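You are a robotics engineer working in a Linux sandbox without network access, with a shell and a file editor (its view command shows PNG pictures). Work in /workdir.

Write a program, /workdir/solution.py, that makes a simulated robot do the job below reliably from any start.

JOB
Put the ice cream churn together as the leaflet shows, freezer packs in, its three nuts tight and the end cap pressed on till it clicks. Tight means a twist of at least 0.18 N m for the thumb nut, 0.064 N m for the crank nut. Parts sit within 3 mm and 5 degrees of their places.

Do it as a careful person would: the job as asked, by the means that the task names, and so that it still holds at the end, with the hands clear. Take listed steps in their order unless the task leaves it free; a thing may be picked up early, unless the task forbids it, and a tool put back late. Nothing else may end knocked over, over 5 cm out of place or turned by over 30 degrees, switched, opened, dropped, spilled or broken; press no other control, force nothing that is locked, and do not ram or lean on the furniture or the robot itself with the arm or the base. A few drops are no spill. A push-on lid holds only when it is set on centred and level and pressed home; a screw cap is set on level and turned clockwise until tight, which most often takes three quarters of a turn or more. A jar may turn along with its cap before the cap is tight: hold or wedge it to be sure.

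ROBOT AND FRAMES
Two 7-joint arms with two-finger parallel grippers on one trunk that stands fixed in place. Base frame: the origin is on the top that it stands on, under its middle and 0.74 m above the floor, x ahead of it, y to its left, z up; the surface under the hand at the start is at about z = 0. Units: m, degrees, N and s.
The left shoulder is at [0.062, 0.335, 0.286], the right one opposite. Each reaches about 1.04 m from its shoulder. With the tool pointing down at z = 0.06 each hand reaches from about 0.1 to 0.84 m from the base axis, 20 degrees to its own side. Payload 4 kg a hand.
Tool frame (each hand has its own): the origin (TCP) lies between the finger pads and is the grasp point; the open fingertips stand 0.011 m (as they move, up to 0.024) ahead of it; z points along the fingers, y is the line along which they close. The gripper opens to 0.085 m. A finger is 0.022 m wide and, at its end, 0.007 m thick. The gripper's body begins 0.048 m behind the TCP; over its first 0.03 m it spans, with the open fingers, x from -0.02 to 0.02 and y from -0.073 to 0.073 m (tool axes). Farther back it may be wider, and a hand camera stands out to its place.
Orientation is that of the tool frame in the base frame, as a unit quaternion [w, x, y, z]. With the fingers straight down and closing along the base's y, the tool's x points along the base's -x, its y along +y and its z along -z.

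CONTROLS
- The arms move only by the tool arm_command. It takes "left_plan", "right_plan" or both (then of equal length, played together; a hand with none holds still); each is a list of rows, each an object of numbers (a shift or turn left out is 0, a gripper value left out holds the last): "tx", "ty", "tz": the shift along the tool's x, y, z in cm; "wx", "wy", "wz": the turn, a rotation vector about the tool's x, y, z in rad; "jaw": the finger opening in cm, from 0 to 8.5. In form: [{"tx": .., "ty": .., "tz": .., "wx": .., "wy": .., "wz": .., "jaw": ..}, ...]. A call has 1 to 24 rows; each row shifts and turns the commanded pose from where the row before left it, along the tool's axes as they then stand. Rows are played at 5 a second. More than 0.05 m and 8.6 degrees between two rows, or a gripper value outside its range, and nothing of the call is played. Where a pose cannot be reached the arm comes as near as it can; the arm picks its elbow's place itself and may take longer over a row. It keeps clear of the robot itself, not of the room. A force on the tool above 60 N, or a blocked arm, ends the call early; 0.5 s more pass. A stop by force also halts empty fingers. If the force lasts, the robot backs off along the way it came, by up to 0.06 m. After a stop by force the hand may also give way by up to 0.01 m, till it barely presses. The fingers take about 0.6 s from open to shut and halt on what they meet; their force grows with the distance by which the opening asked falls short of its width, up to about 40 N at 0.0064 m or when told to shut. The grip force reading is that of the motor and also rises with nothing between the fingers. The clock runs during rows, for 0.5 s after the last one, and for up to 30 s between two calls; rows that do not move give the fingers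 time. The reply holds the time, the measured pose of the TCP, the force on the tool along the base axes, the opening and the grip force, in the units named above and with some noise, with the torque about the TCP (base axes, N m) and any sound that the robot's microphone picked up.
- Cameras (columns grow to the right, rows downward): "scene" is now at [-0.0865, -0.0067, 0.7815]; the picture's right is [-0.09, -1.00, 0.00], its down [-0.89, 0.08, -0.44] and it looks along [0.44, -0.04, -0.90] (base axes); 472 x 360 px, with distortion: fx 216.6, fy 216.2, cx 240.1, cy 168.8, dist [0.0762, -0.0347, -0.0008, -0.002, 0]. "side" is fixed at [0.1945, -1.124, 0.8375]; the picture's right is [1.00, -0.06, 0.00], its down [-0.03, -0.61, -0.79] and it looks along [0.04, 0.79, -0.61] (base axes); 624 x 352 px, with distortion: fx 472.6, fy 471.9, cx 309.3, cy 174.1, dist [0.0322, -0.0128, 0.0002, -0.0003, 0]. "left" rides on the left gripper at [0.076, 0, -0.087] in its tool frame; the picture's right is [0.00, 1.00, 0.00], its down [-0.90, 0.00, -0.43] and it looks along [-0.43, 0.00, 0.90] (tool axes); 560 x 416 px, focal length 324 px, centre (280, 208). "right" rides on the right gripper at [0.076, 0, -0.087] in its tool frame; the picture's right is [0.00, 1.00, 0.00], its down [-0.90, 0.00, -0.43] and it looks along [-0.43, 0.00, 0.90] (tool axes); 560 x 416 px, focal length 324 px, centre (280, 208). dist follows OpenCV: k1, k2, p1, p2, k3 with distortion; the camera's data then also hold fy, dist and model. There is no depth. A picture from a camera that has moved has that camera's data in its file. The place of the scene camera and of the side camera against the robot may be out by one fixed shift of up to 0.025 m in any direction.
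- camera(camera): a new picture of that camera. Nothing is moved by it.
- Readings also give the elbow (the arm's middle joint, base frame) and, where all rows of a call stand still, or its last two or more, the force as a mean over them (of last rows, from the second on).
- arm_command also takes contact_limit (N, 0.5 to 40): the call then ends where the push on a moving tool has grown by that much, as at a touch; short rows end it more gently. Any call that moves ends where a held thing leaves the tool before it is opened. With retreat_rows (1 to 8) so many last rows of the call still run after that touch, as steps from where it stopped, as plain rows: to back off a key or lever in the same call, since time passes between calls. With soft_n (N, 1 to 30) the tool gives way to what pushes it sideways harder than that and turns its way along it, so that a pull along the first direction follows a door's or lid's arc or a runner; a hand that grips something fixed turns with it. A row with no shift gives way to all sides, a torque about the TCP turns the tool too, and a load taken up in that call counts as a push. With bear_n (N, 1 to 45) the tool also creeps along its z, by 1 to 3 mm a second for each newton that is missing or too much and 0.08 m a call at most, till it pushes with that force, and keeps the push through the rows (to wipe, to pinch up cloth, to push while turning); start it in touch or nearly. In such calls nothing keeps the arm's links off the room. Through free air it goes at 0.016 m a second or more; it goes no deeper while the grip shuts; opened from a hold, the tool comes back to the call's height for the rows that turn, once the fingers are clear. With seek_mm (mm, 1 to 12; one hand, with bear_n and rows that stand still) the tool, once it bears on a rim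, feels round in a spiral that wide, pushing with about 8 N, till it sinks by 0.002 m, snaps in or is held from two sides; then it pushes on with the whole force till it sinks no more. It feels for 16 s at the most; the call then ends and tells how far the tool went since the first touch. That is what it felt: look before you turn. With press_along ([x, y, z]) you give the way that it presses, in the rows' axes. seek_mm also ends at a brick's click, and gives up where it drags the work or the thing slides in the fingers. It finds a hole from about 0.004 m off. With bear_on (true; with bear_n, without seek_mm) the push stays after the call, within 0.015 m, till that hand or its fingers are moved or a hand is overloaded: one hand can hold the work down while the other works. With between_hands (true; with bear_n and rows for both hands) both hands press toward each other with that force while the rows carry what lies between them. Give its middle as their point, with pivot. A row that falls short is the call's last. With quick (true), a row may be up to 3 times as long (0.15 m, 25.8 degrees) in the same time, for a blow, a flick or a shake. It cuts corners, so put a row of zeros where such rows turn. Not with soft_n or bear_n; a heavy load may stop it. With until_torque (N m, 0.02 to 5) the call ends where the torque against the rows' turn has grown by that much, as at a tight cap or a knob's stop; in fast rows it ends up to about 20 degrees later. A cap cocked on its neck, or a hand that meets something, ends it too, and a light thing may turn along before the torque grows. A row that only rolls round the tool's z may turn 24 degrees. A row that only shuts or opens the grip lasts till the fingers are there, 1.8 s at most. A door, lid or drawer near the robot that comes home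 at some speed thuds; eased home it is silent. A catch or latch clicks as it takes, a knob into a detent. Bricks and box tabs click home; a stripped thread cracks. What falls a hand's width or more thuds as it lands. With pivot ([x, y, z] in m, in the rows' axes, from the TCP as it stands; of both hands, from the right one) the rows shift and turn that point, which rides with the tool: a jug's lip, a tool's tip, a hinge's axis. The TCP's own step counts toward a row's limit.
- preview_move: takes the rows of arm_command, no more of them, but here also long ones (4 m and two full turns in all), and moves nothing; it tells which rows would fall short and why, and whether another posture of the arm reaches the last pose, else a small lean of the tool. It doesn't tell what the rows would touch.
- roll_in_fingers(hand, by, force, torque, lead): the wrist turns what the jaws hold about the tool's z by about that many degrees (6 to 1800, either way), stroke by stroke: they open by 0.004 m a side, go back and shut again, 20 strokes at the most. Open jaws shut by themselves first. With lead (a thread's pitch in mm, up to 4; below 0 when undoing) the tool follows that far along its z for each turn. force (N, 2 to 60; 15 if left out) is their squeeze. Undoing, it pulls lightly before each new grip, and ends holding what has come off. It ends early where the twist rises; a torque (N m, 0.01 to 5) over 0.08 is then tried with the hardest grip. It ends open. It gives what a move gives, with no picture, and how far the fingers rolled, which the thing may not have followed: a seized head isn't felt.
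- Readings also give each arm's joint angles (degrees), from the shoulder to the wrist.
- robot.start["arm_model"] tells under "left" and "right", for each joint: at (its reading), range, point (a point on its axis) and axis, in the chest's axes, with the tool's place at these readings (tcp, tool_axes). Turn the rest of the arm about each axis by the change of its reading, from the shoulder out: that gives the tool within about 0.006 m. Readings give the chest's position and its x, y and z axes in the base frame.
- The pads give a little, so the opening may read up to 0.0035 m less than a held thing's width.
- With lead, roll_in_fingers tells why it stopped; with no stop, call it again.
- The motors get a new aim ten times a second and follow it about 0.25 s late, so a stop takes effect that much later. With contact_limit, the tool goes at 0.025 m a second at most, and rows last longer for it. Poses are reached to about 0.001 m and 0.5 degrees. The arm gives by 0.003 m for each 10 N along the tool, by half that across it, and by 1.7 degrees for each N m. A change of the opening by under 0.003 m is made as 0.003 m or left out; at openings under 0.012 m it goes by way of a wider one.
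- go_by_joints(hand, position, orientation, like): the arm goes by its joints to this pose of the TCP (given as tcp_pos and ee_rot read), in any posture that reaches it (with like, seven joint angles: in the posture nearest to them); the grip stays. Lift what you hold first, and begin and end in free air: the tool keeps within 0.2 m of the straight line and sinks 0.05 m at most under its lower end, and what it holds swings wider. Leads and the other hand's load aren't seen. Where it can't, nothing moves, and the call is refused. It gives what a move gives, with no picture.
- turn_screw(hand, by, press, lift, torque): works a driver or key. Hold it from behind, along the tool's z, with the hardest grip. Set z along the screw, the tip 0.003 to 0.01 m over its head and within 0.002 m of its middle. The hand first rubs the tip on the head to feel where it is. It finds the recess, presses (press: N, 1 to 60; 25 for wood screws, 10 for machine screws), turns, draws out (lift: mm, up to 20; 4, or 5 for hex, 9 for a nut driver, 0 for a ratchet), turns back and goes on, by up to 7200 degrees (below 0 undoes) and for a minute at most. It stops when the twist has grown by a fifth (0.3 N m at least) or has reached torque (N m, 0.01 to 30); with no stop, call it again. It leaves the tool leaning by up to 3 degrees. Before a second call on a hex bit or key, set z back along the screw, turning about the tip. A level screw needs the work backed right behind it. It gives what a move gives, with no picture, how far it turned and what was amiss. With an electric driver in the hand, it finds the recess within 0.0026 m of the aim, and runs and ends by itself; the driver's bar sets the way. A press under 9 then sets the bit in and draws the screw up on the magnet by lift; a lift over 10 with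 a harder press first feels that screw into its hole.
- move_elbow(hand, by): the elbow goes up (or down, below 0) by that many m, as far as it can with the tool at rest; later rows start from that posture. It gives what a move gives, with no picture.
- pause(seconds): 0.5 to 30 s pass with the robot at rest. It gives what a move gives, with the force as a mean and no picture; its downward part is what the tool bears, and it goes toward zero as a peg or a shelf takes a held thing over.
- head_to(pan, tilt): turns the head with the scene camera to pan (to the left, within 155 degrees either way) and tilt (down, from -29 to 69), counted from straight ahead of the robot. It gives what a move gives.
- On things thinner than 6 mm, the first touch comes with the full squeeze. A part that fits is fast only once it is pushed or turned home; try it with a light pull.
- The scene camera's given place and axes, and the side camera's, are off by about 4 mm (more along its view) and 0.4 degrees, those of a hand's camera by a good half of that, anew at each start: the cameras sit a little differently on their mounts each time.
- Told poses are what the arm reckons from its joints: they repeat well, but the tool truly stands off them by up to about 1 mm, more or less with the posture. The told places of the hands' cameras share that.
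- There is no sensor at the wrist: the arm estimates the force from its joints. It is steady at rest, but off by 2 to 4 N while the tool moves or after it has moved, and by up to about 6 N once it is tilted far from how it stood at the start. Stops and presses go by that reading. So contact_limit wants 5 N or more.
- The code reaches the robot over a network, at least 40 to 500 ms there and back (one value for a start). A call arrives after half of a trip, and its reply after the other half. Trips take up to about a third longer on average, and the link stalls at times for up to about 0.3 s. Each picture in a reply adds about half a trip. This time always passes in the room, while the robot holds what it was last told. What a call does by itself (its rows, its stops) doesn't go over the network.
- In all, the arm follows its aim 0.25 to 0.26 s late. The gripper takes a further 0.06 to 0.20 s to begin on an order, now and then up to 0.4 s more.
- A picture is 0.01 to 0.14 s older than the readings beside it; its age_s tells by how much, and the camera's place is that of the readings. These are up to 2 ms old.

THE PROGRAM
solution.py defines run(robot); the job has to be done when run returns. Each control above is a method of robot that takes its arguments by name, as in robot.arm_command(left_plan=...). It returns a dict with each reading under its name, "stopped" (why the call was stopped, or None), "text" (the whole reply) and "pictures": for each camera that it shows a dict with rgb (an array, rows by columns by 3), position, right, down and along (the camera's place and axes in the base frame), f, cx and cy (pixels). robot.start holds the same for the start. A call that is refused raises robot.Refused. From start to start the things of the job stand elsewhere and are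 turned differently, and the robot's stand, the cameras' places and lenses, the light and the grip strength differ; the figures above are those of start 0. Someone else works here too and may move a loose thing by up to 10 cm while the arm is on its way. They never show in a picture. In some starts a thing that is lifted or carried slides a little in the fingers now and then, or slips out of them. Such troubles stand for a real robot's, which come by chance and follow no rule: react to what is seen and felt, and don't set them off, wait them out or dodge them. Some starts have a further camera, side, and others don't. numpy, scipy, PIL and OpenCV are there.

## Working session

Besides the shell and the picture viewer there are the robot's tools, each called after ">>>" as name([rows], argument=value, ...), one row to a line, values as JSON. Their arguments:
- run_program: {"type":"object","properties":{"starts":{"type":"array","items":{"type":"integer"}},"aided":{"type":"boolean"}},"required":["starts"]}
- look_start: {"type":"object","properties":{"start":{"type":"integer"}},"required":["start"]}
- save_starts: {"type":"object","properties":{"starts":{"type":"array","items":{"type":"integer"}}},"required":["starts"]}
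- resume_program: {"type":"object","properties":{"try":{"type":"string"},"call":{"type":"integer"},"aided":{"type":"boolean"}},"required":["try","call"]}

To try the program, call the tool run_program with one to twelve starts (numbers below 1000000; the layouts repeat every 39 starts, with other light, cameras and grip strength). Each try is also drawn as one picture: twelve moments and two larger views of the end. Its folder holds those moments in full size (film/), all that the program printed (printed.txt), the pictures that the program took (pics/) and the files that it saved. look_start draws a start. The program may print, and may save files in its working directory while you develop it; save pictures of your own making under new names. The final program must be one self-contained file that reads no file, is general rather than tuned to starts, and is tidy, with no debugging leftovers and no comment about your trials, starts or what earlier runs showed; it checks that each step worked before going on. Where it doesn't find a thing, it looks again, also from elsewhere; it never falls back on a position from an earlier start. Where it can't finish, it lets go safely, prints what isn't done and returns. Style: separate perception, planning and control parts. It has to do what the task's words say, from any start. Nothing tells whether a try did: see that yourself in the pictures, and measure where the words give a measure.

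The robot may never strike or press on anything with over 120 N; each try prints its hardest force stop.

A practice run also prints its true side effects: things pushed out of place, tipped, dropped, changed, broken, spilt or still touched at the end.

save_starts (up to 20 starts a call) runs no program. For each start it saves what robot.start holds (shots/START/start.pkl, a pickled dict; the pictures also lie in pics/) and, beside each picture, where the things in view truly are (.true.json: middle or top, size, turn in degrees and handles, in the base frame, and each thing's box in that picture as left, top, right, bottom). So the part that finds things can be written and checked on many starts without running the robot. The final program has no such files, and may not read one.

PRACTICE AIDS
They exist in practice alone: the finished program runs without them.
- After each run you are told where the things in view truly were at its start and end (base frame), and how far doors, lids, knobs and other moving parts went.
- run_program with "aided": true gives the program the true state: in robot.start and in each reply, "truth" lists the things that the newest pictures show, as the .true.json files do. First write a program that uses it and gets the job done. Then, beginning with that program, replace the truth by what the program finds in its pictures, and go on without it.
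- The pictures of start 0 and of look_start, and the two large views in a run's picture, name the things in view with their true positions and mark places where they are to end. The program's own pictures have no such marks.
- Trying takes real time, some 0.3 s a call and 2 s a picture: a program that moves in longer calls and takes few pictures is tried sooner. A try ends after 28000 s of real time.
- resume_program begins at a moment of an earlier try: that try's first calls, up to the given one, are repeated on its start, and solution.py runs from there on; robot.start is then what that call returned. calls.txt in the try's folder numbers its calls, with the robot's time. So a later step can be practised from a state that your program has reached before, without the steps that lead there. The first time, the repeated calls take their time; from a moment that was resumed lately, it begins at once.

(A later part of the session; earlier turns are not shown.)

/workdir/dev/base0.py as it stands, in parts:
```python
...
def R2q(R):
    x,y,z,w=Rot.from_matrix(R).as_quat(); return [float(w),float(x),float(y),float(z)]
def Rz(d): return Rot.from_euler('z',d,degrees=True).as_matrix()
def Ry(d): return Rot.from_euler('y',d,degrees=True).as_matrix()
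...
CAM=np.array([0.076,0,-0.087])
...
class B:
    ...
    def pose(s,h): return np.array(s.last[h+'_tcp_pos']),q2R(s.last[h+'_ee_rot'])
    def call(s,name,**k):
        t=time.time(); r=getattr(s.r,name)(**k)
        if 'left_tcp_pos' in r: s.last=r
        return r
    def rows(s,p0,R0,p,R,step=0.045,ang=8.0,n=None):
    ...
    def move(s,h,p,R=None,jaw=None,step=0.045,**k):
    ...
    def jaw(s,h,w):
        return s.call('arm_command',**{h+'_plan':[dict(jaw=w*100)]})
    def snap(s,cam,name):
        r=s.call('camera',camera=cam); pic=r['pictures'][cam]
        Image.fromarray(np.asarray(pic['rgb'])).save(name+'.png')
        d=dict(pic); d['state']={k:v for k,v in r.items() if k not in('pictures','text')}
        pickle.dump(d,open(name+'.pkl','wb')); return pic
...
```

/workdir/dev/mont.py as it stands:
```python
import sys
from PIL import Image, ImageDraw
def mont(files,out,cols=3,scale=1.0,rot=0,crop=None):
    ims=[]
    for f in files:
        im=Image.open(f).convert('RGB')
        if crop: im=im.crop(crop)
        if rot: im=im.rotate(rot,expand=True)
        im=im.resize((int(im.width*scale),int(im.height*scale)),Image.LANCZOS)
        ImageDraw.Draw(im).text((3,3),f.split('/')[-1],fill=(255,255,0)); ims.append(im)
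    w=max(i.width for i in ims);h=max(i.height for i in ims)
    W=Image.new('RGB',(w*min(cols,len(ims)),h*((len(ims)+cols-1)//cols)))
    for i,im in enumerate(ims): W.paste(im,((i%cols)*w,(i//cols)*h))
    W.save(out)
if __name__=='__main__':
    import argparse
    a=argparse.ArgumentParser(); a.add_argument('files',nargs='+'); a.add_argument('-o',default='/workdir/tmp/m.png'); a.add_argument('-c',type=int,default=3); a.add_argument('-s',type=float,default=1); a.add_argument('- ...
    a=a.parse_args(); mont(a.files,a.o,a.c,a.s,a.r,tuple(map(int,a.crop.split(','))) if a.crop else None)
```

View /workdir/tmp/m2.png

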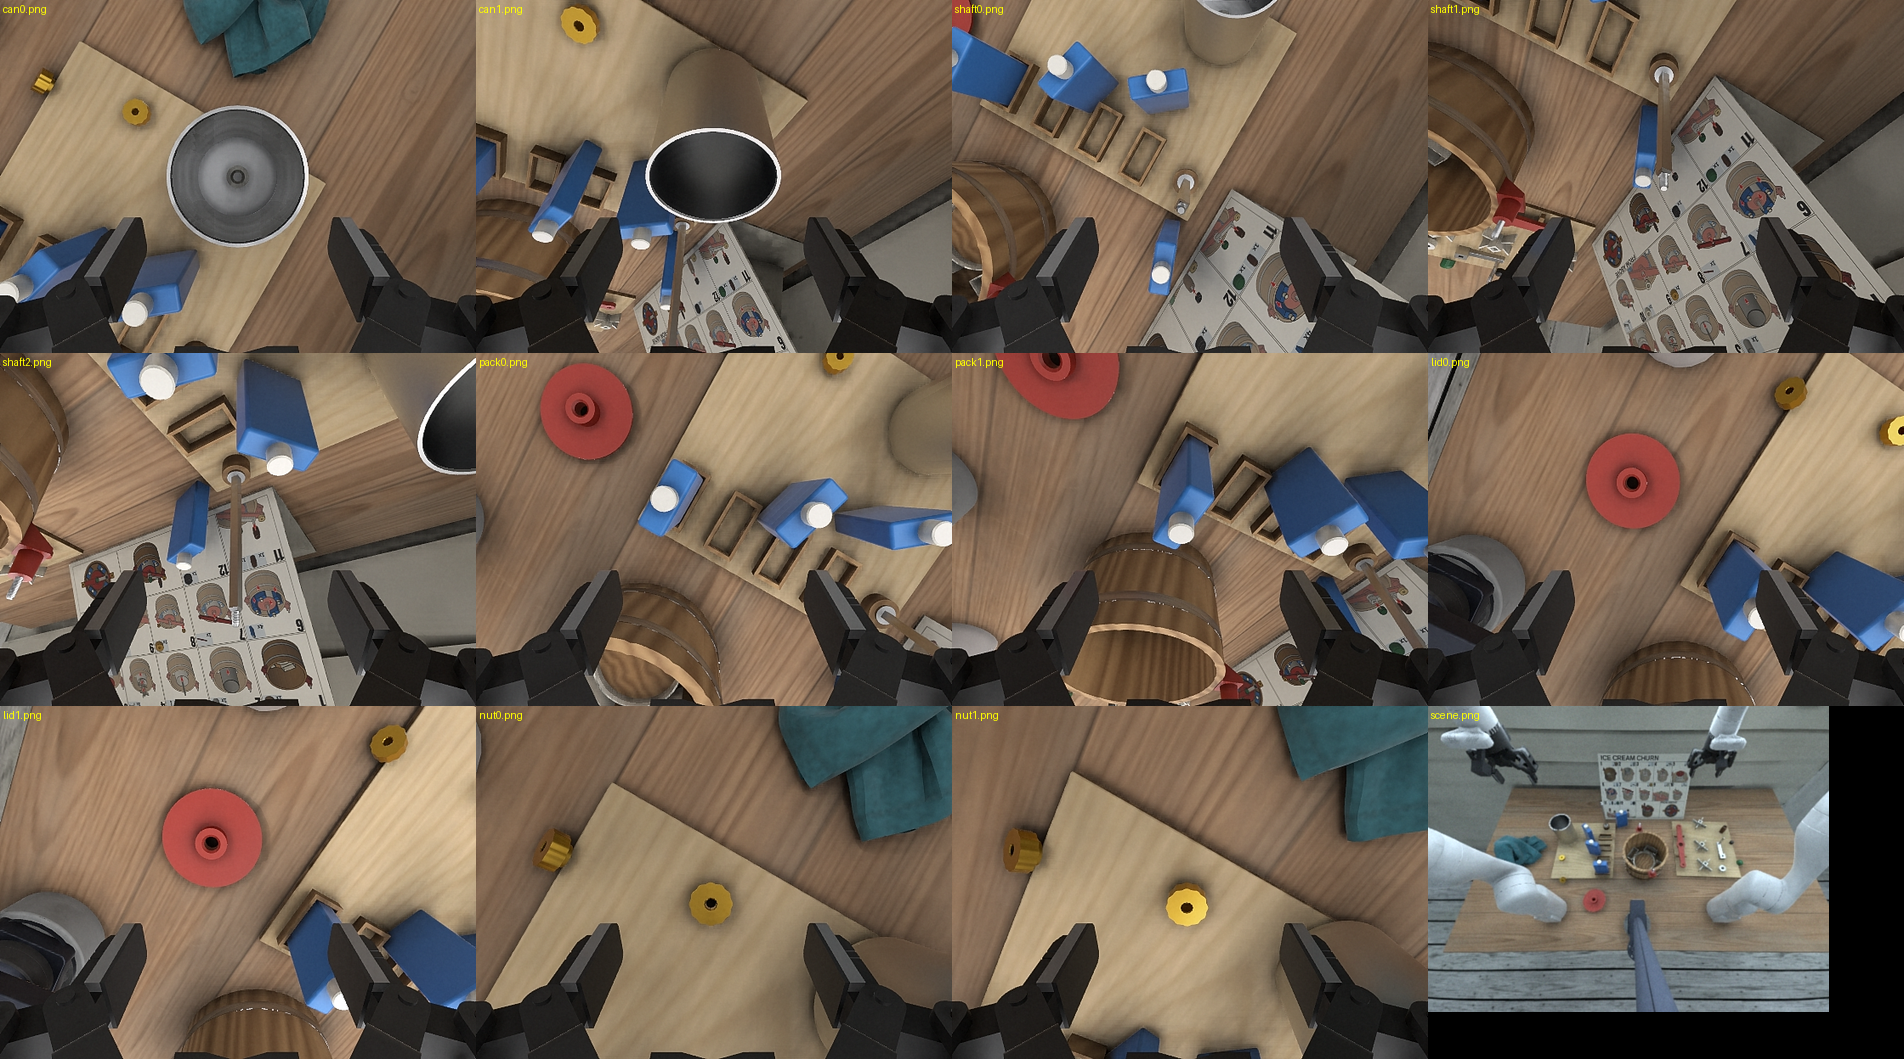

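```bash
cd /workdir; cat > dev/ba.py <<'E'
import pickle,glob,sys,numpy as np,cv2
from scipy.spatial.transform import Rotation as Rot
from scipy.optimize import least_squares
def q2R(q): return Rot.from_quat([q[1],q[2],q[3],q[0]]).as_matrix()
def load(f):
    d=pickle.load(open(f,'rb')); d['R']=np.array([d['right'],d['down'],d['along']]).T; d['p']=np.array(d['position']); d['name']=f.split('/')[-1][:-4]
    u,s,vt=np.linalg.svd(d['R']); d['R']=u@vt
    for h in('left','right'):
        if np.linalg.norm(np.array(d['state'][h+'_tcp_pos'])-d['p'])<0.13: d['hand']=h
    return d
def calib(P):
    sift=cv2.SIFT_create(1500,contrastThreshold=0.015)
    for d in P:
        g=cv2.cvtColor(np.asarray(d['rgb']),cv2.COLOR_RGB2GRAY); m=np.full(g.shape,255,np.uint8); m[245:,:190]=0; m[245:,380:]=0;m[400:]=0
        k,e=sift.detectAndCompute(g,m); d['k']=np.array([x.pt for x in k])+0.25; d['e']=e
    M=[];bf=cv2.BFMatcher()
    def rays(d,uv,x):
        r=np.c_[(uv[:,0]-d['cx'])/d['f'],(uv[:,1]-d['cy'])/d['f'],np.ones(len(uv))]
        return d['p']+d['R']@x[:3]*1e-3, r@(d['R']@Rot.from_rotvec(np.radians(x[3:6])).as_matrix()).T
    def err(i,j,a,b,x):
        o1,r1=rays(P[i],a,x);o2,r2=rays(P[j],b,x); t=o2-o1; t/=np.linalg.norm(t)
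        n1=np.cross(t,r1); n2=np.cross(t,r2)
        return (n1*r2).sum(1)/np.sqrt((n1**2).sum(1)+(n2**2).sum(1))*324
    for i in range(len(P)):
        for j in range(i):
            if np.linalg.norm(P[i]['p']-P[j]['p'])<0.02: continue
            m=[a for a,b in bf.knnMatch(P[i]['e'],P[j]['e'],k=2) if a.distance<0.7*b.distance]
            if len(m)<15: continue
            a=P[i]['k'][[x.queryIdx for x in m]];b=P[j]['k'][[x.trainIdx for x in m]]
            ok=abs(err(i,j,a,b,np.zeros(6)))<8
            if ok.sum()>15: M.append((i,j,a[ok],b[ok]))
    f=lambda x:np.concatenate([err(*m,x) for m in M])
    r=least_squares(f,np.zeros(6),loss='cauchy',f_scale=0.5)
    print(len(M),len(r.fun),'med',np.median(abs(f(np.zeros(6)))),np.median(abs(r.fun)),r.x.round(2), np.sqrt(np.diag(np.linalg.inv(r.jac.T@r.jac))).round(2))
    return r.x
if __name__=='__main__':
    P=[load(f) for f in sorted(glob.glob(sys.argv[1]+'/*.pkl')) if 'scene' not in f]
    for h in('left','right'):
        Q=[d for d in P if d['hand']==h]
        for d in Q[:4]:
            R=q2R(d['state'][h+'_ee_rot']); print((R.T@(d['p']-d['state'][h+'_tcp_pos'])).round(4),Rot.from_matrix(R.T@d['R']).as_euler('xyz',degrees=True).round(2),d['f'])
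        if Q: calib(Q)
E
python dev/ba.py runs/005_start0; python dev/ba.py runs/004_start0
```

```text
Traceback (most recent call last):
  File "/workdir/dev/ba.py", line 37, in <module>
    P=[load(f) for f in sorted(glob.glob(sys.argv[1]+'/*.pkl')) if 'scene' not in f]
       ~~~~^^^
  File "/workdir/dev/ba.py", line 9, in load
    if np.linalg.norm(np.array(d['state'][h+'_tcp_pos'])-d['p'])<0.13: d['hand']=h
                               ~~~~~~~~~~^^^^^^^^^^^^^^
KeyError: 'left_tcp_pos'
Traceback (most recent call last):
  File "/workdir/dev/ba.py", line 37, in <module>
    P=[load(f) for f in sorted(glob.glob(sys.argv[1]+'/*.pkl')) if 'scene' not in f]
       ~~~~^^^
  File "/workdir/dev/ba.py", line 9, in load
    if np.linalg.norm(np.array(d['state'][h+'_tcp_pos'])-d['p'])<0.13: d['hand']=h
                               ~~~~~~~~~~^^^^^^^^^^^^^^
KeyError: 'left_tcp_pos'
```

```bash
cd /workdir; python - <<'E'
import pickle
d=pickle.load(open('runs/005_start0/tub0.pkl','rb')); print({k:v for k,v in d.items() if k!='rgb'})
E
sed -i "s/^    for h in('left','right'):\n        if np.linalg//" dev/ba.py; python - <<'E'
import re
s=open('/workdir/dev/ba.py').read()
s=s.replace("""    for h in('left','right'):
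        if np.linalg.norm(np.array(d['state'][h+'_tcp_pos'])-d['p'])<0.13: d['hand']=h
""","""    d['hand']='left' if d['name'][:-1] in('can','shaft','pack','lid','nut') else 'right'
""").replace("""        for d in Q[:4]:
            R=q2R(d['state'][h+'_ee_rot']); print((R.T@(d['p']-d['state'][h+'_tcp_pos'])).round(4),Rot.from_matrix(R.T@d['R']).as_euler('xyz',degrees=True).round(2),d['f'])
""","")
open('/workdir/dev/ba.py','w').write(s)
E
python dev/ba.py runs/005_start0; python dev/ba.py runs/004_start0
```

```text
{'position': array([ 0.2674, -0.0334,  0.3398]), 'right': array([0.0017, 1.    , 0.0033]), 'down': array([ 1.    , -0.0016, -0.0031]), 'along': array([-0.0031,  0.0033, -1.    ]), 'f': 324.5, 'cx': 280.0, 'cy': 208.0, 'age_s': 0.132, 'state': {'stopped': None, 'taken': ''}}
15 455 med 0.8380406065748152 0.4938938192706602 [ 0.3   0.36 -6.6  -0.   -0.05  0.03] [1.48 1.27 0.75 0.2  0.16 0.08]
52 2035 med 0.7153870913133312 0.5303700011326761 [-2.3   3.69 -0.93 -0.16  0.14  0.22] [0.52 0.41 0.26 0.07 0.07 0.04]
37 3131 med 0.53981605471832 0.2688827459386586 [-26.11  -4.47 -18.6   -0.22   0.12   0.25] [9.49 8.85 7.44 0.02 0.03 0.01]
```

```bash
cd /workdir; python - <<'E'
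import pickle,numpy as np,cv2
from scipy.spatial.transform import Rotation as Rot
def q2R(q): return Rot.from_quat([q[1],q[2],q[3],q[0]]).as_matrix()
from PIL import Image
W=Image.new('RGB',(1680,1000))
for s in range(39):
    d=pickle.load(open(f'shots/{s}/start.pkl','rb'))
    o=[]
    for h in('left','right'):
        p=d['pictures'][h]; R=q2R(d[h+'_ee_rot']); Rc=np.array([p['right'],p['down'],p['along']]).T
        o.append(f"{(R.T@(p['position']-d[h+'_tcp_pos'])*1000).round(1)} {Rot.from_matrix(R.T@Rc).as_euler('xyz',degrees=True).round(1)} f{p['f']} {p['cx']} {p['rgb'].shape[1]}")
    if s<12: print(s,*o,d['pictures']['scene']['f'],'side' in d['pictures'], d['chest position'])
    if s<18: W.paste(Image.fromarray(d['pictures']['left']['rgb'][250:]),((s%3)*560,(s//3)*166))
W.save('tmp/m.png')
E
```

```text
0 [ 74.8   1.5 -87. ] [-25.6   0.1  90.1] f324.5 280.0 560 [ 76.6   1.  -86.6] [-25.5   0.1  90. ] f324.5 280.0 560 216.6 True [0.0002, 0.0001, 0.2858]
1 [ 74.9   1.3 -87. ] [-25.5   0.   90. ] f324.5 280.0 560 [ 76.6   1.1 -86. ] [-25.6  -0.   90. ] f324.5 280.0 560 247.7 True [-0.0, 0.0, 0.2857]
2 [ 74.8   1.2 -86.9] [-25.5   0.   90.1] f324.5 280.0 560 [ 76.7   0.7 -86. ] [-25.5   0.   90. ] f324.5 280.0 560 203.9 True [0.0, 0.0002, 0.2857]
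3 [ 74.8   1.5 -87.2] [-25.5  -0.1  90.1] f324.5 280.0 560 [ 76.7   0.7 -86.3] [-25.5  -0.   90. ] f324.5 280.0 560 205.7 True [0.0, 0.0, 0.2856]
4 [ 75.    1.1 -87. ] [-25.5  -0.1  90. ] f324.5 280.0 560 [ 76.6   1.2 -86.1] [-25.5  -0.1  90. ] f324.5 280.0 560 219.1 True [0.0001, 0.0001, 0.2857]
5 [ 74.7   1.  -86.7] [-25.4   0.   90. ] f324.5 280.0 560 [ 76.5   1.  -86.4] [-25.5  -0.   90.1] f324.5 280.0 560 205.8 True [0.0002, 0.0001, 0.2857]
6 [ 74.6   0.9 -87.1] [-25.4   0.   90. ] f324.5 280.0 560 [ 76.8   1.1 -86.2] [-25.5  -0.   90.1] f324.5 280.0 560 251.1 True [0.0, -0.0002, 0.2859]
7 [ 74.8   1.1 -87. ] [-25.3  -0.1  89.9] f324.5 280.0 560 [ 77.    0.6 -86.1] [-25.4  -0.1  89.9] f324.5 280.0 560 216.3 True [0.0002, 0.0002, 0.2858]
8 [ 75.1   1.6 -86.9] [-25.4   0.   90. ] f324.5 280.0 560 [ 76.9   1.  -86.1] [-25.5   0.1  89.9] f324.5 280.0 560 257.8 True [0.0001, 0.0001, 0.286]
9 [ 75.    1.5 -86.8] [-25.4   0.   90. ] f324.5 280.0 560 [ 76.6   0.8 -86.1] [-25.5   0.   90. ] f324.5 280.0 560 219.5 True [0.0, 0.0001, 0.2859]
10 [ 74.6   1.3 -86.9] [-25.4  -0.   89.9] f324.5 280.0 560 [ 76.9   1.1 -86. ] [-25.4   0.   90. ] f324.5 280.0 560 224.2 True [0.0, -0.0002, 0.2858]
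11 [ 74.9   1.1 -87. ] [-25.5  -0.   90.1] f324.5 280.0 560 [ 76.8   1.  -86.2] [-25.5  -0.1  90.2] f324.5 280.0 560 198.9 True [0.0001, 0.0, 0.2859]
```

View /workdir/tmp/m.png

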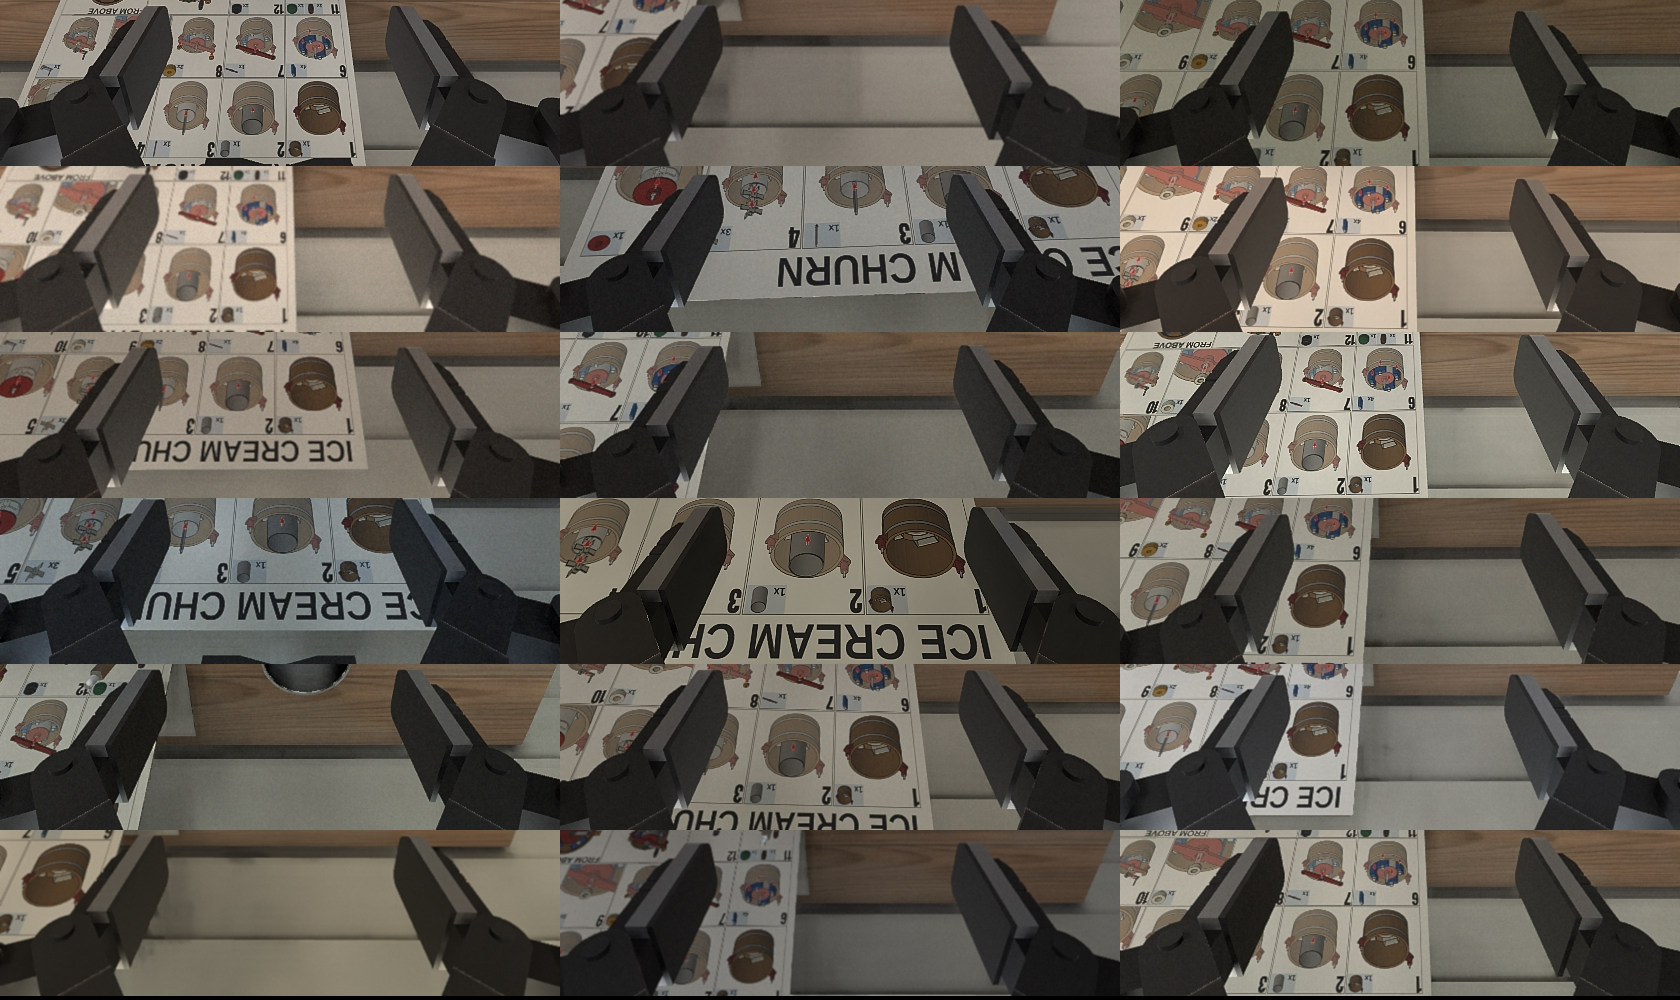

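```bash
cd /workdir; cat > dev/kin0.py <<'E'
def wrap(a): return (a+180)%360-180
class Kin:
    def __init__(s,start,h):
        m=start['arm_model'][h]; c=np.array(start['chest position'])
        P=np.array(m['point'])+c; A=np.array(m['axis']); q=np.array(m['at'])
        s.S=P[1]; s.L=[np.linalg.norm(P[3]-P[1]),np.linalg.norm(P[5]-P[3]),np.linalg.norm(np.array(m['tcp'])+c-P[5])]
        R=np.eye(3); s.sign=np.zeros(7)
        for i in range(7):
            ax=R[:,1 if i%2 else 2]; s.sign[i]=np.sign(ax@A[i]); R=R@(Ry if i%2 else Rz)(s.sign[i]*q[i])
        s.R0=R.T@np.array(m['tool_axes']).T; s.range=np.array(m['range'])
    def fk(s,q):
        R=np.eye(3);p=s.S.copy()
        for i in range(7):
            R=R@(Ry if i%2 else Rz)(s.sign[i]*q[i])
            if i%2: p=p+R[:,2]*s.L[i//2]
        return p,R@s.R0
    def ik(s,p,R):
        W=p-R[:,2]*s.L[2]; v=W-s.S; d=np.linalg.norm(v); n=v/d; a,b=s.L[:2]
        if d>a+b-0.01 or d<0.25: return None
        al=(a*a-b*b+d*d)/(2*d); h=np.sqrt(a*a-al*al)
        side=np.cross([0,0,1.],n); side/=np.linalg.norm(side); up=np.cross(n,side)
        az=np.degrees(np.arctan2(v[1],v[0])); best=None
        for ps in range(-40,41,5):
            u=(al*n+h*(np.cos(np.radians(ps))*up+np.sin(np.radians(ps))*side))/a; f=(v-a*u)/b
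            q1=np.degrees(np.arctan2(u[1],u[0])); q2=np.degrees(np.arccos(u[2]))
            if abs(wrap(q1-az))>90: q1=wrap(q1+180); q2=-q2
            M=Rz(q1)@Ry(q2); g=M.T@f; q3=np.degrees(np.arctan2(g[1],g[0])); q4=np.degrees(np.arccos(g[2]))
            M=M@Rz(q3)@Ry(q4); N=M.T@R@s.R0.T
            q5=np.degrees(np.arctan2(N[1,2],N[0,2])); q6=np.degrees(np.arccos(np.clip(N[2,2],-1,1)))
            if abs(q5)>90: q5=wrap(q5+180); q6=-q6
            K=(Rz(q5)@Ry(q6)).T@N; q7=np.degrees(np.arctan2(K[1,0],K[0,0]))
            q=np.array([q1,q2,q3,q4,q5,q6,q7])*s.sign
            if (q<s.range[:,0]+3).any() or (q>s.range[:,1]-3).any(): continue
            c=(ps/30)**2+(q3/60)**2+(q5/60)**2
            if best is None or c<best[0]: best=(c,q)
        return None if best is None else best[1]
def tool(yaw,pitch=0):
    "tool x toward yaw; pitch>0 swings the fingers toward tool x"
    return Rz(yaw)@Ry(-pitch)@np.diag([1.,-1,-1])
E
cat > dev/e3.py <<'E'
def run(robot):
    b=B(robot); K={h:Kin(robot.start,h) for h in('left','right')}
    def info(h,tag):
        p,R=b.pose(h); q=K[h].ik(p,R)
        print(tag,h,'t',b.last['time'],round(time.time()-t0,1),p,np.round(b.last[h+'_joint angles']).astype(int),None if q is None else q.round().astype(int),b.last['stopped'],b.last[h+'_wrist_force'])
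    def go(h,p,R):
        p=np.array(p); q=K[h].ik(p,R)
        try: r=b.call('go_by_joints',hand=h,position=p.tolist(),orientation=R2q(R),like=q.tolist())
        except robot.Refused as e: print('refused',e)
        info(h,'go')
    t0=time.time()
    for h in K: print(K[h].sign,K[h].L,K[h].S,K[h].R0.round(2).tolist(),K[h].fk(robot.start[h+'_joint angles'])[0])
    go('right',[0.42,-0.35,0.3],tool(0)); print(b.last['text'][-300:])
    go('left',[0.40,0.1,0.30],tool(-90))
    R=tool(-90,-64); c=np.array([0.40,-0.16,0.36]); go('right',c-R@CAM,R)
    for w in(0.085,0.054,0.028,0.01,0):
        b.jaw('left',w); print(w,b.last['left_width'],b.last['left_finger_force'],b.last['time'],b.last['left_tcp_pos'],b.last['left_ee_rot']); b.snap('right',f'g{int(w*1000)}'); b.snap('left',f'own{int(w*1000)}')
    b.move('left',[0.40,0.1,0.30],tool(0)); info('left','rows'); b.snap('right','gside')
    b.move('left',[0.40,0.15,0.22],tool(0)); info('left','rows'); b.snap('right','gside2')
    go('right',[0.42,-0.35,0.3],tool(0))
    for p,R in [([0.45,-0.25,0.1],tool(0)),([0.33,-0.35,0.1],tool(0)),([0.33,-0.35,0.1],tool(90)),([0.25,-0.35,0.1],tool(0,-30)),([0.25,-0.35,0.1],tool(90,20)),([0.35,-0.35,0.3],tool(0)),([0.3,-0.03,0.3],tool(0)),([0.3,-0.03,0.2],tool(0)),([0.42,-0.35,0.3],tool(0))]:
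        r=b.move('right',p,R); info('right','rows')
        if np.linalg.norm(b.pose('right')[0]-p)>0.003: print(r['text'][:300])
    p0=b.pose('right')[0]
    for i in range(3):
        b.call('arm_command',right_plan=[dict(tz=0.0)]); info('right','still')
    b.call('arm_command',right_plan=[dict(tz=0.02)]); info('right','0.2mm')
    print(robot.preview_move(right_plan=[dict(tx=-30.)]))
E
cat dev/base0.py dev/kin0.py dev/e3.py > solution.py
```

```text
(no output)
```

>>> run_program(starts=[0])

```text
start 0: the program ran to its end; ended at 64 s after 37 calls; force stops 0; side effects: none; picture: runs/006_start0/film.png
truly, at the start (base frame, m): churn tub middle [0.268, -0.034, 0.084], turned 13.0 degrees; cream can middle [0.406, 0.334, 0.067], turned -37.0 degrees; dasher shaft middle [0.462, 0.15, 0.101], turned -90.0 degrees; paddle middle [0.25, -0.304, 0.022], turned -46.0 degrees; paddle middle [0.35, -0.306, 0.022], turned -46.0 degrees; paddle middle [0.479, -0.32, 0.022], turned 144.0 degrees; can lid middle [0.096, 0.175, 0.011], turned -76.0 degrees; freezer pack middle [0.22, 0.15, 0.063], turned -90.0 degrees; freezer pack middle [0.393, 0.223, 0.063], turned 39.0 degrees; freezer pack middle [0.314, 0.192, 0.063], turned -105.0 degrees; freezer pack middle [0.482, 0.071, 0.055], turned 110.0 degrees; bridge middle [0.353, -0.211, 0.022], turned -1.0 degrees; bushing middle [0.233, -0.378, 0.017], turned -91.0 degrees; crank middle [0.327, -0.393, 0.04], turned -1.0 degrees; crank grip middle [0.435, -0.425, 0.031], turned 34.0 degrees; thumb nut middle [0.183, 0.318, 0.011], turned 58.0 degrees
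truly, at the end (base frame, m): churn tub middle [0.268, -0.034, 0.084], turned 13.0 degrees; cream can middle [0.406, 0.334, 0.067], turned -37.0 degrees; dasher shaft middle [0.462, 0.15, 0.101], turned -90.0 degrees; paddle middle [0.25, -0.304, 0.022], turned -46.0 degrees; paddle middle [0.35, -0.306, 0.022], turned -46.0 degrees; paddle middle [0.479, -0.32, 0.022], turned 144.0 degrees; can lid middle [0.096, 0.175, 0.011], turned -76.0 degrees; freezer pack middle [0.22, 0.15, 0.063], turned -90.0 degrees; freezer pack middle [0.393, 0.223, 0.063], turned 39.0 degrees; freezer pack middle [0.314, 0.192, 0.063], turned -105.0 degrees; freezer pack middle [0.482, 0.071, 0.055], turned 110.0 degrees; bridge middle [0.353, -0.211, 0.022], turned -1.0 degrees; bushing middle [0.233, -0.378, 0.017], turned -91.0 degrees; crank middle [0.327, -0.393, 0.04], turned -1.0 degrees; crank grip middle [0.435, -0.425, 0.031], turned 34.0 degrees; thumb nut middle [0.183, 0.318, 0.011], turned 58.0 degrees
001] [-0.001, -0.707, 0.708, 0.0]
0.028 0.0284 0.0 22.1 [0.3999, 0.1002, 0.3001] [-0.001, -0.707, 0.708, 0.0]
0.01 0.0105 0.0 24.2 [0.3999, 0.1002, 0.3001] [-0.001, -0.707, 0.708, 0.0]
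0 0.0 28.8 26.2 [0.3999, 0.1002, 0.3001] [-0.001, -0.707, 0.708, 0.0]
rows left t 30.2 29.4 [0.3998 0.1001 0.2998] [ 45  15  14  91  -4  75 -30] [ 35  15   0  91   0  74 -35] None [0.6, 1.8, 1.1]
rows left t 31.9 32.0 [0.4001 0.1509 0.2203] [ 40  16  15 105  -4  60 -23] [ 29  16   0 105   0  60 -29] None [-0.5, 2.0, 1.4]
go right t 36.7 37.5 [ 0.42   -0.3503  0.2999] [-3  8  1 99  0 73  4] [-3  9  0 98  0 73  3] None [0.4, 2.0, -0.5]
rows right t 38.7 39.9 [ 0.4505 -0.2505  0.0996] [ 10  29  -2 112   2  39 -13] [ 12  29   0 112   1  39 -13] None [2.0, 0.4, -1.7]
rows right t 40.2 41.6 [ 0.3298 -0.3497  0.1004] [ -7  17  -3 135   1  27   3] [ -3  17   0 135   0  27   4] None [-0.2, 0.0, -1.4]
rows right t 43.4 45.0 [ 0.3308 -0.3499  0.0997] [-26  20 -27 134  19  30  74] [ -3  18   0 134   0  28  93] None [0.2, -0.9, 0.0]
rows right t 46.5 48.6 [ 0.25   -0.3496  0.1003] [ -4  30  -1 124   3  56   1] [ -2  30   0 124   2  56   1] None [1.2, -1.2, -0.7]
rows right t 49.8 52.2 [ 0.2502 -0.3495  0.1007] [-75  27 -53 143   5  28 109] None None [-0.1, 0.6, -0.6]
err right [ 0.35 -0.35  0.3 ] 0.0022 0.7
rows right t 53.0 55.9 [ 0.3505 -0.3518  0.2989] [-77   3 -74 107   3  72   2] [ -4   0   0 109   0  72   3] None [0.9, -0.1, -1.8]
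rows right t 56.1 59.1 [ 0.2987 -0.0308  0.2995] [ -78  -27 -101   94  -27   82  -19] [ 52  12   0  95   1  74 -52] None [0.6, 1.1, 0.4]
err right [ 0.3  -0.03  0.2 ] 0.0022 0.4
rows right t 58.2 61.6 [ 0.2983 -0.0287  0.2005] [ -83  -34 -106  106  -36   68  -11] [ 52  18   0 106   0  56 -51] None [1.3, 0.2, -0.3]
rows right t 60.5 64.0 [ 0.4205 -0.3512  0.2998] [-131  -21 -104   97  -21   79   31] [-3  9  0 98  0 73  3] None [0.2, 0.2, -1.2]
still right t 61.4 64.9 [ 0.42   -0.3505  0.2996] [-131  -21 -104   97  -21   78   30] [-3  9  0 98  0 73  3] None [0.4, 0.0, -1.3]
still right t 62.3 66.0 [ 0.42   -0.3505  0.2996] [-131  -21 -104   97  -21   78   30] [-3  9  0 98  0 73  3] None [0.4, 0.1, -1.2]
still right t 63.2 66.9 [ 0.42   -0.3505  0.2996] [-131  -21 -104   97  -21   78   30] [-3  9  0 98  0 73  3] None [0.4, 0.0, -1.2]
0.2mm right t 64.1 67.9 [ 0.42   -0.3505  0.2996] [-131  -21 -104   97  -21   78   30] [-3  9  0 98  0 73  3] None [0.4, 0.0, -1.2]
{'stopped': None, 'text': 'every row is in reach', 'every row is in reach': '', 'pictures': {}}
```

```bash
cd /workdir/runs/006_start0; head -c 2000 printed.txt; python ../../dev/mont.py g85.png g54.png g10.png gside.png gside2.png own28.png -c 3 -s 1.1 -o /workdir/tmp/m2.png
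```

```text
[-1.  1.  1.  1.  1.  1.  1.] [np.float64(0.42077293163890656), np.float64(0.31439015569829787), np.float64(0.30950008077543373)] [0.0624 0.335  0.2858] [[-1.0, -0.0, -0.0], [0.0, -1.0, -0.0], [-0.0, -0.0, 1.0]] [0.37538868 0.07758765 0.37865794]
[ 1.  1. -1.  1. -1.  1. -1.] [np.float64(0.42079748098105346), np.float64(0.314497344980844), np.float64(0.3095002100160838)] [ 0.0577 -0.3346  0.2858] [[-1.0, -0.0, -0.0], [0.0, -1.0, -0.0], [-0.0, -0.0, 1.0]] [ 0.49444313 -0.24945247  0.3063249 ]
go right t 7.9 5.6 [ 0.4202 -0.3494  0.3001] [-6  8 -3 99  0 73  3] [-2  8  0 99  0 73  2] None [1.0, 0.9, -0.7]
rque: [-0.15, 0.08, -0.08]
right_width: 0.0853
right_finger_force: 0.0
right_joint angles: [-6.0, 8.3, -3.2, 98.8, 0.5, 72.9, 2.7]
right_elbow: [0.12, -0.3419, 0.702]
chest position: [0.0002, 0.0001, 0.2858]
chest axes: [[1.0, 0.0, 0.0], [0.0, 1.0, 0.0], [0.0, 0.0, 1.0]]
head pan, tilt: [-5.2, 63.8]
go left t 12.8 9.4 [0.3999 0.1002 0.3001] [33 15 -1 90  0 75 56] [35 15  0 90  0 75 55] None [-0.9, 0.8, 1.6]
go right t 17.1 12.5 [ 0.4005 -0.0482  0.3904] [ -1  11  -1 113 -68  76 -59] [  1  11   0 112 -69  75 -60] None [-0.3, 0.4, -0.3]
0.085 0.0853 0.1 18.0 [0.3999, 0.1002, 0.3001] [-0.001, -0.707, 0.708, 0.0]
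0.054 0.0543 0.1 20.1 [0.3999, 0.1002, 0.3001] [-0.001, -0.707, 0.708, 0.0]
0.028 0.0284 0.0 22.1 [0.3999, 0.1002, 0.3001] [-0.001, -0.707, 0.708, 0.0]
0.01 0.0105 0.0 24.2 [0.3999, 0.1002, 0.3001] [-0.001, -0.707, 0.708, 0.0]
0 0.0 28.8 26.2 [0.3999, 0.1002, 0.3001] [-0.001, -0.707, 0.708, 0.0]
rows left t 30.2 29.4 [0.3998 0.1001 0.2998] [ 45  15  14  91  -4  75 -30] [ 35  15   0  91   0  74 -35] None [0.6, 1.8, 1.1]
rows left t 31.9 32.0 [0.4001 0.1509 0.2203] [ 40  16  15 105  -4  60 -23] [ 29  16   0 105   0  60 -29] None [-0.5, 2.0, 1.4]
go right t 36.7 37.5 [ 0.42   -0.3503  0.2999] [-3  8  1 99  0 73  4] [-3  9  0 98  0 73  3] None [0.4, 2.0, -0.5]
rows right t 38.7 39.9 [ 0.4505 -0.2505  0.0996] [ 10  29  -2 112   2  39 -13] [ 12  29   0 112   1  39 -13]
```

View /workdir/tmp/m2.png

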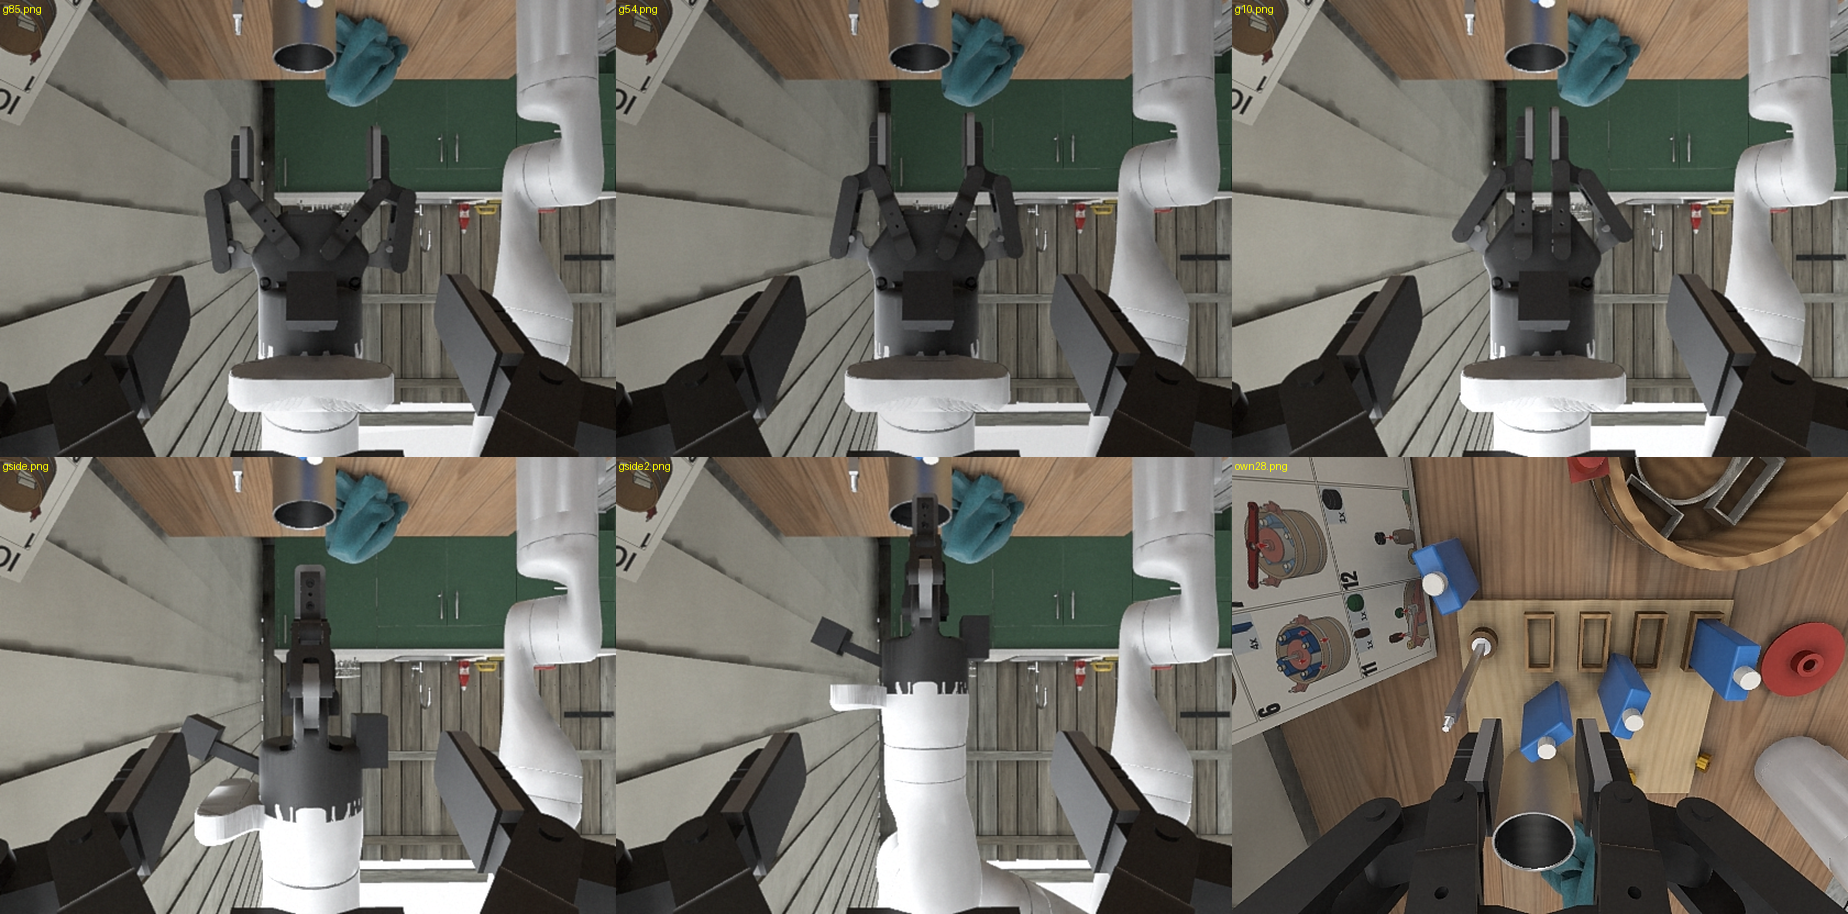

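```bash
cd /workdir; cat > dev/e4.py <<'E'
def both(b,goal,quick=False):
    P={h:b.pose(h) for h in goal}
    n=max(len(b.rows(*P[h],np.array(goal[h][0]),goal[h][1],0.049*(2 if quick else 1),8.5*(2 if quick else 1))) for h in goal)
    plans={h+'_plan':b.rows(*P[h],np.array(goal[h][0]),goal[h][1],n=n)+[{}] for h in goal}
    r=b.call('arm_command',quick=quick,**plans)
    for h in goal:
        e=np.linalg.norm(b.pose(h)[0]-goal[h][0])
        if e>0.003: print('short',h,goal[h][0],round(e,4),r['text'][:200])
def snap(b,h,name):
    pic=b.snap(h,name); d=dict(pic); d['hand']=h; d['tcp']=b.last[h+'_tcp_pos']; d['rot']=b.last[h+'_ee_rot']; d['width']=b.last[h+'_width']; pickle.dump(d,open(name+'.pkl','wb'))
def run(robot):
    b=B(robot); t0=time.time()
    z=0.36
    # left: looks to -y on the way out, right the same in the mirror
    seq=[((0.40,0.15,90),(0.40,-0.62,-90)),((0.40,0.42,90),(0.40,-0.38,-90)),((0.40,0.70,90),(0.40,-0.12,-90)),
         ((0.36,0.62,0),(0.42,-0.2,0)),
         ((0.30,0.55,-90),(0.30,0.0,90)),((0.30,0.28,-90),(0.30,-0.26,90)),((0.30,0.02,-90),(0.30,-0.48,90))]
    for i,(l,r) in enumerate(seq):
        both(b,{'left':([l[0],l[1],z],tool(l[2])),'right':([r[0],r[1],z],tool(r[2]))},True)
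        snap(b,'left',f's{i}l'); snap(b,'right',f's{i}r')
    print(b.last['time'],round(time.time()-t0),np.round(b.last['left_joint angles']),np.round(b.last['right_joint angles']))
    if abs(robot.start['left_tcp_pos'][0]-0.3683)<0.001:
        for i in range(6):
            b.call('arm_command',right_plan=[dict(tx=0.02,tz=0.02)]); print(b.last['right_tcp_pos'],end='')
        b.move('right',[0.4,-0.58,0.1],tool(0)); b.jaw('right',0); b.move('right',[0.4,-0.58,0.035])
        def inf(t): print(t,b.last['time'],b.last['right_tcp_pos'],b.last['right_wrist_force'],b.last['stopped'])
        inf('pre'); r=b.call('arm_command',right_plan=[dict(tz=0.5)]*6,contact_limit=6); inf('touch'); print(r['text'][:250])
        b.call('arm_command',right_plan=[dict(tz=0)]*2); inf('still')
        b.call('arm_command',right_plan=[dict(tz=0.5)]); inf('+5')
        b.call('arm_command',right_plan=[dict(tz=0)]*2); inf('still')
        b.call('arm_command',right_plan=[dict(tz=-2)]); inf('-20')
        r=b.call('arm_command',right_plan=[dict(tz=1.2)]); inf('+12')
        r=b.call('arm_command',right_plan=[dict(tz=0)]*8,bear_n=15); inf('bear');print(r['text'][:250])
        b.call('arm_command',right_plan=[dict(tz=0)]*2); inf('still')
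        b.call('arm_command',right_plan=[dict(tz=-2)]); inf('-20')
E
cat dev/base0.py dev/kin0.py dev/e4.py > solution.py
```

```text
(no output)
```

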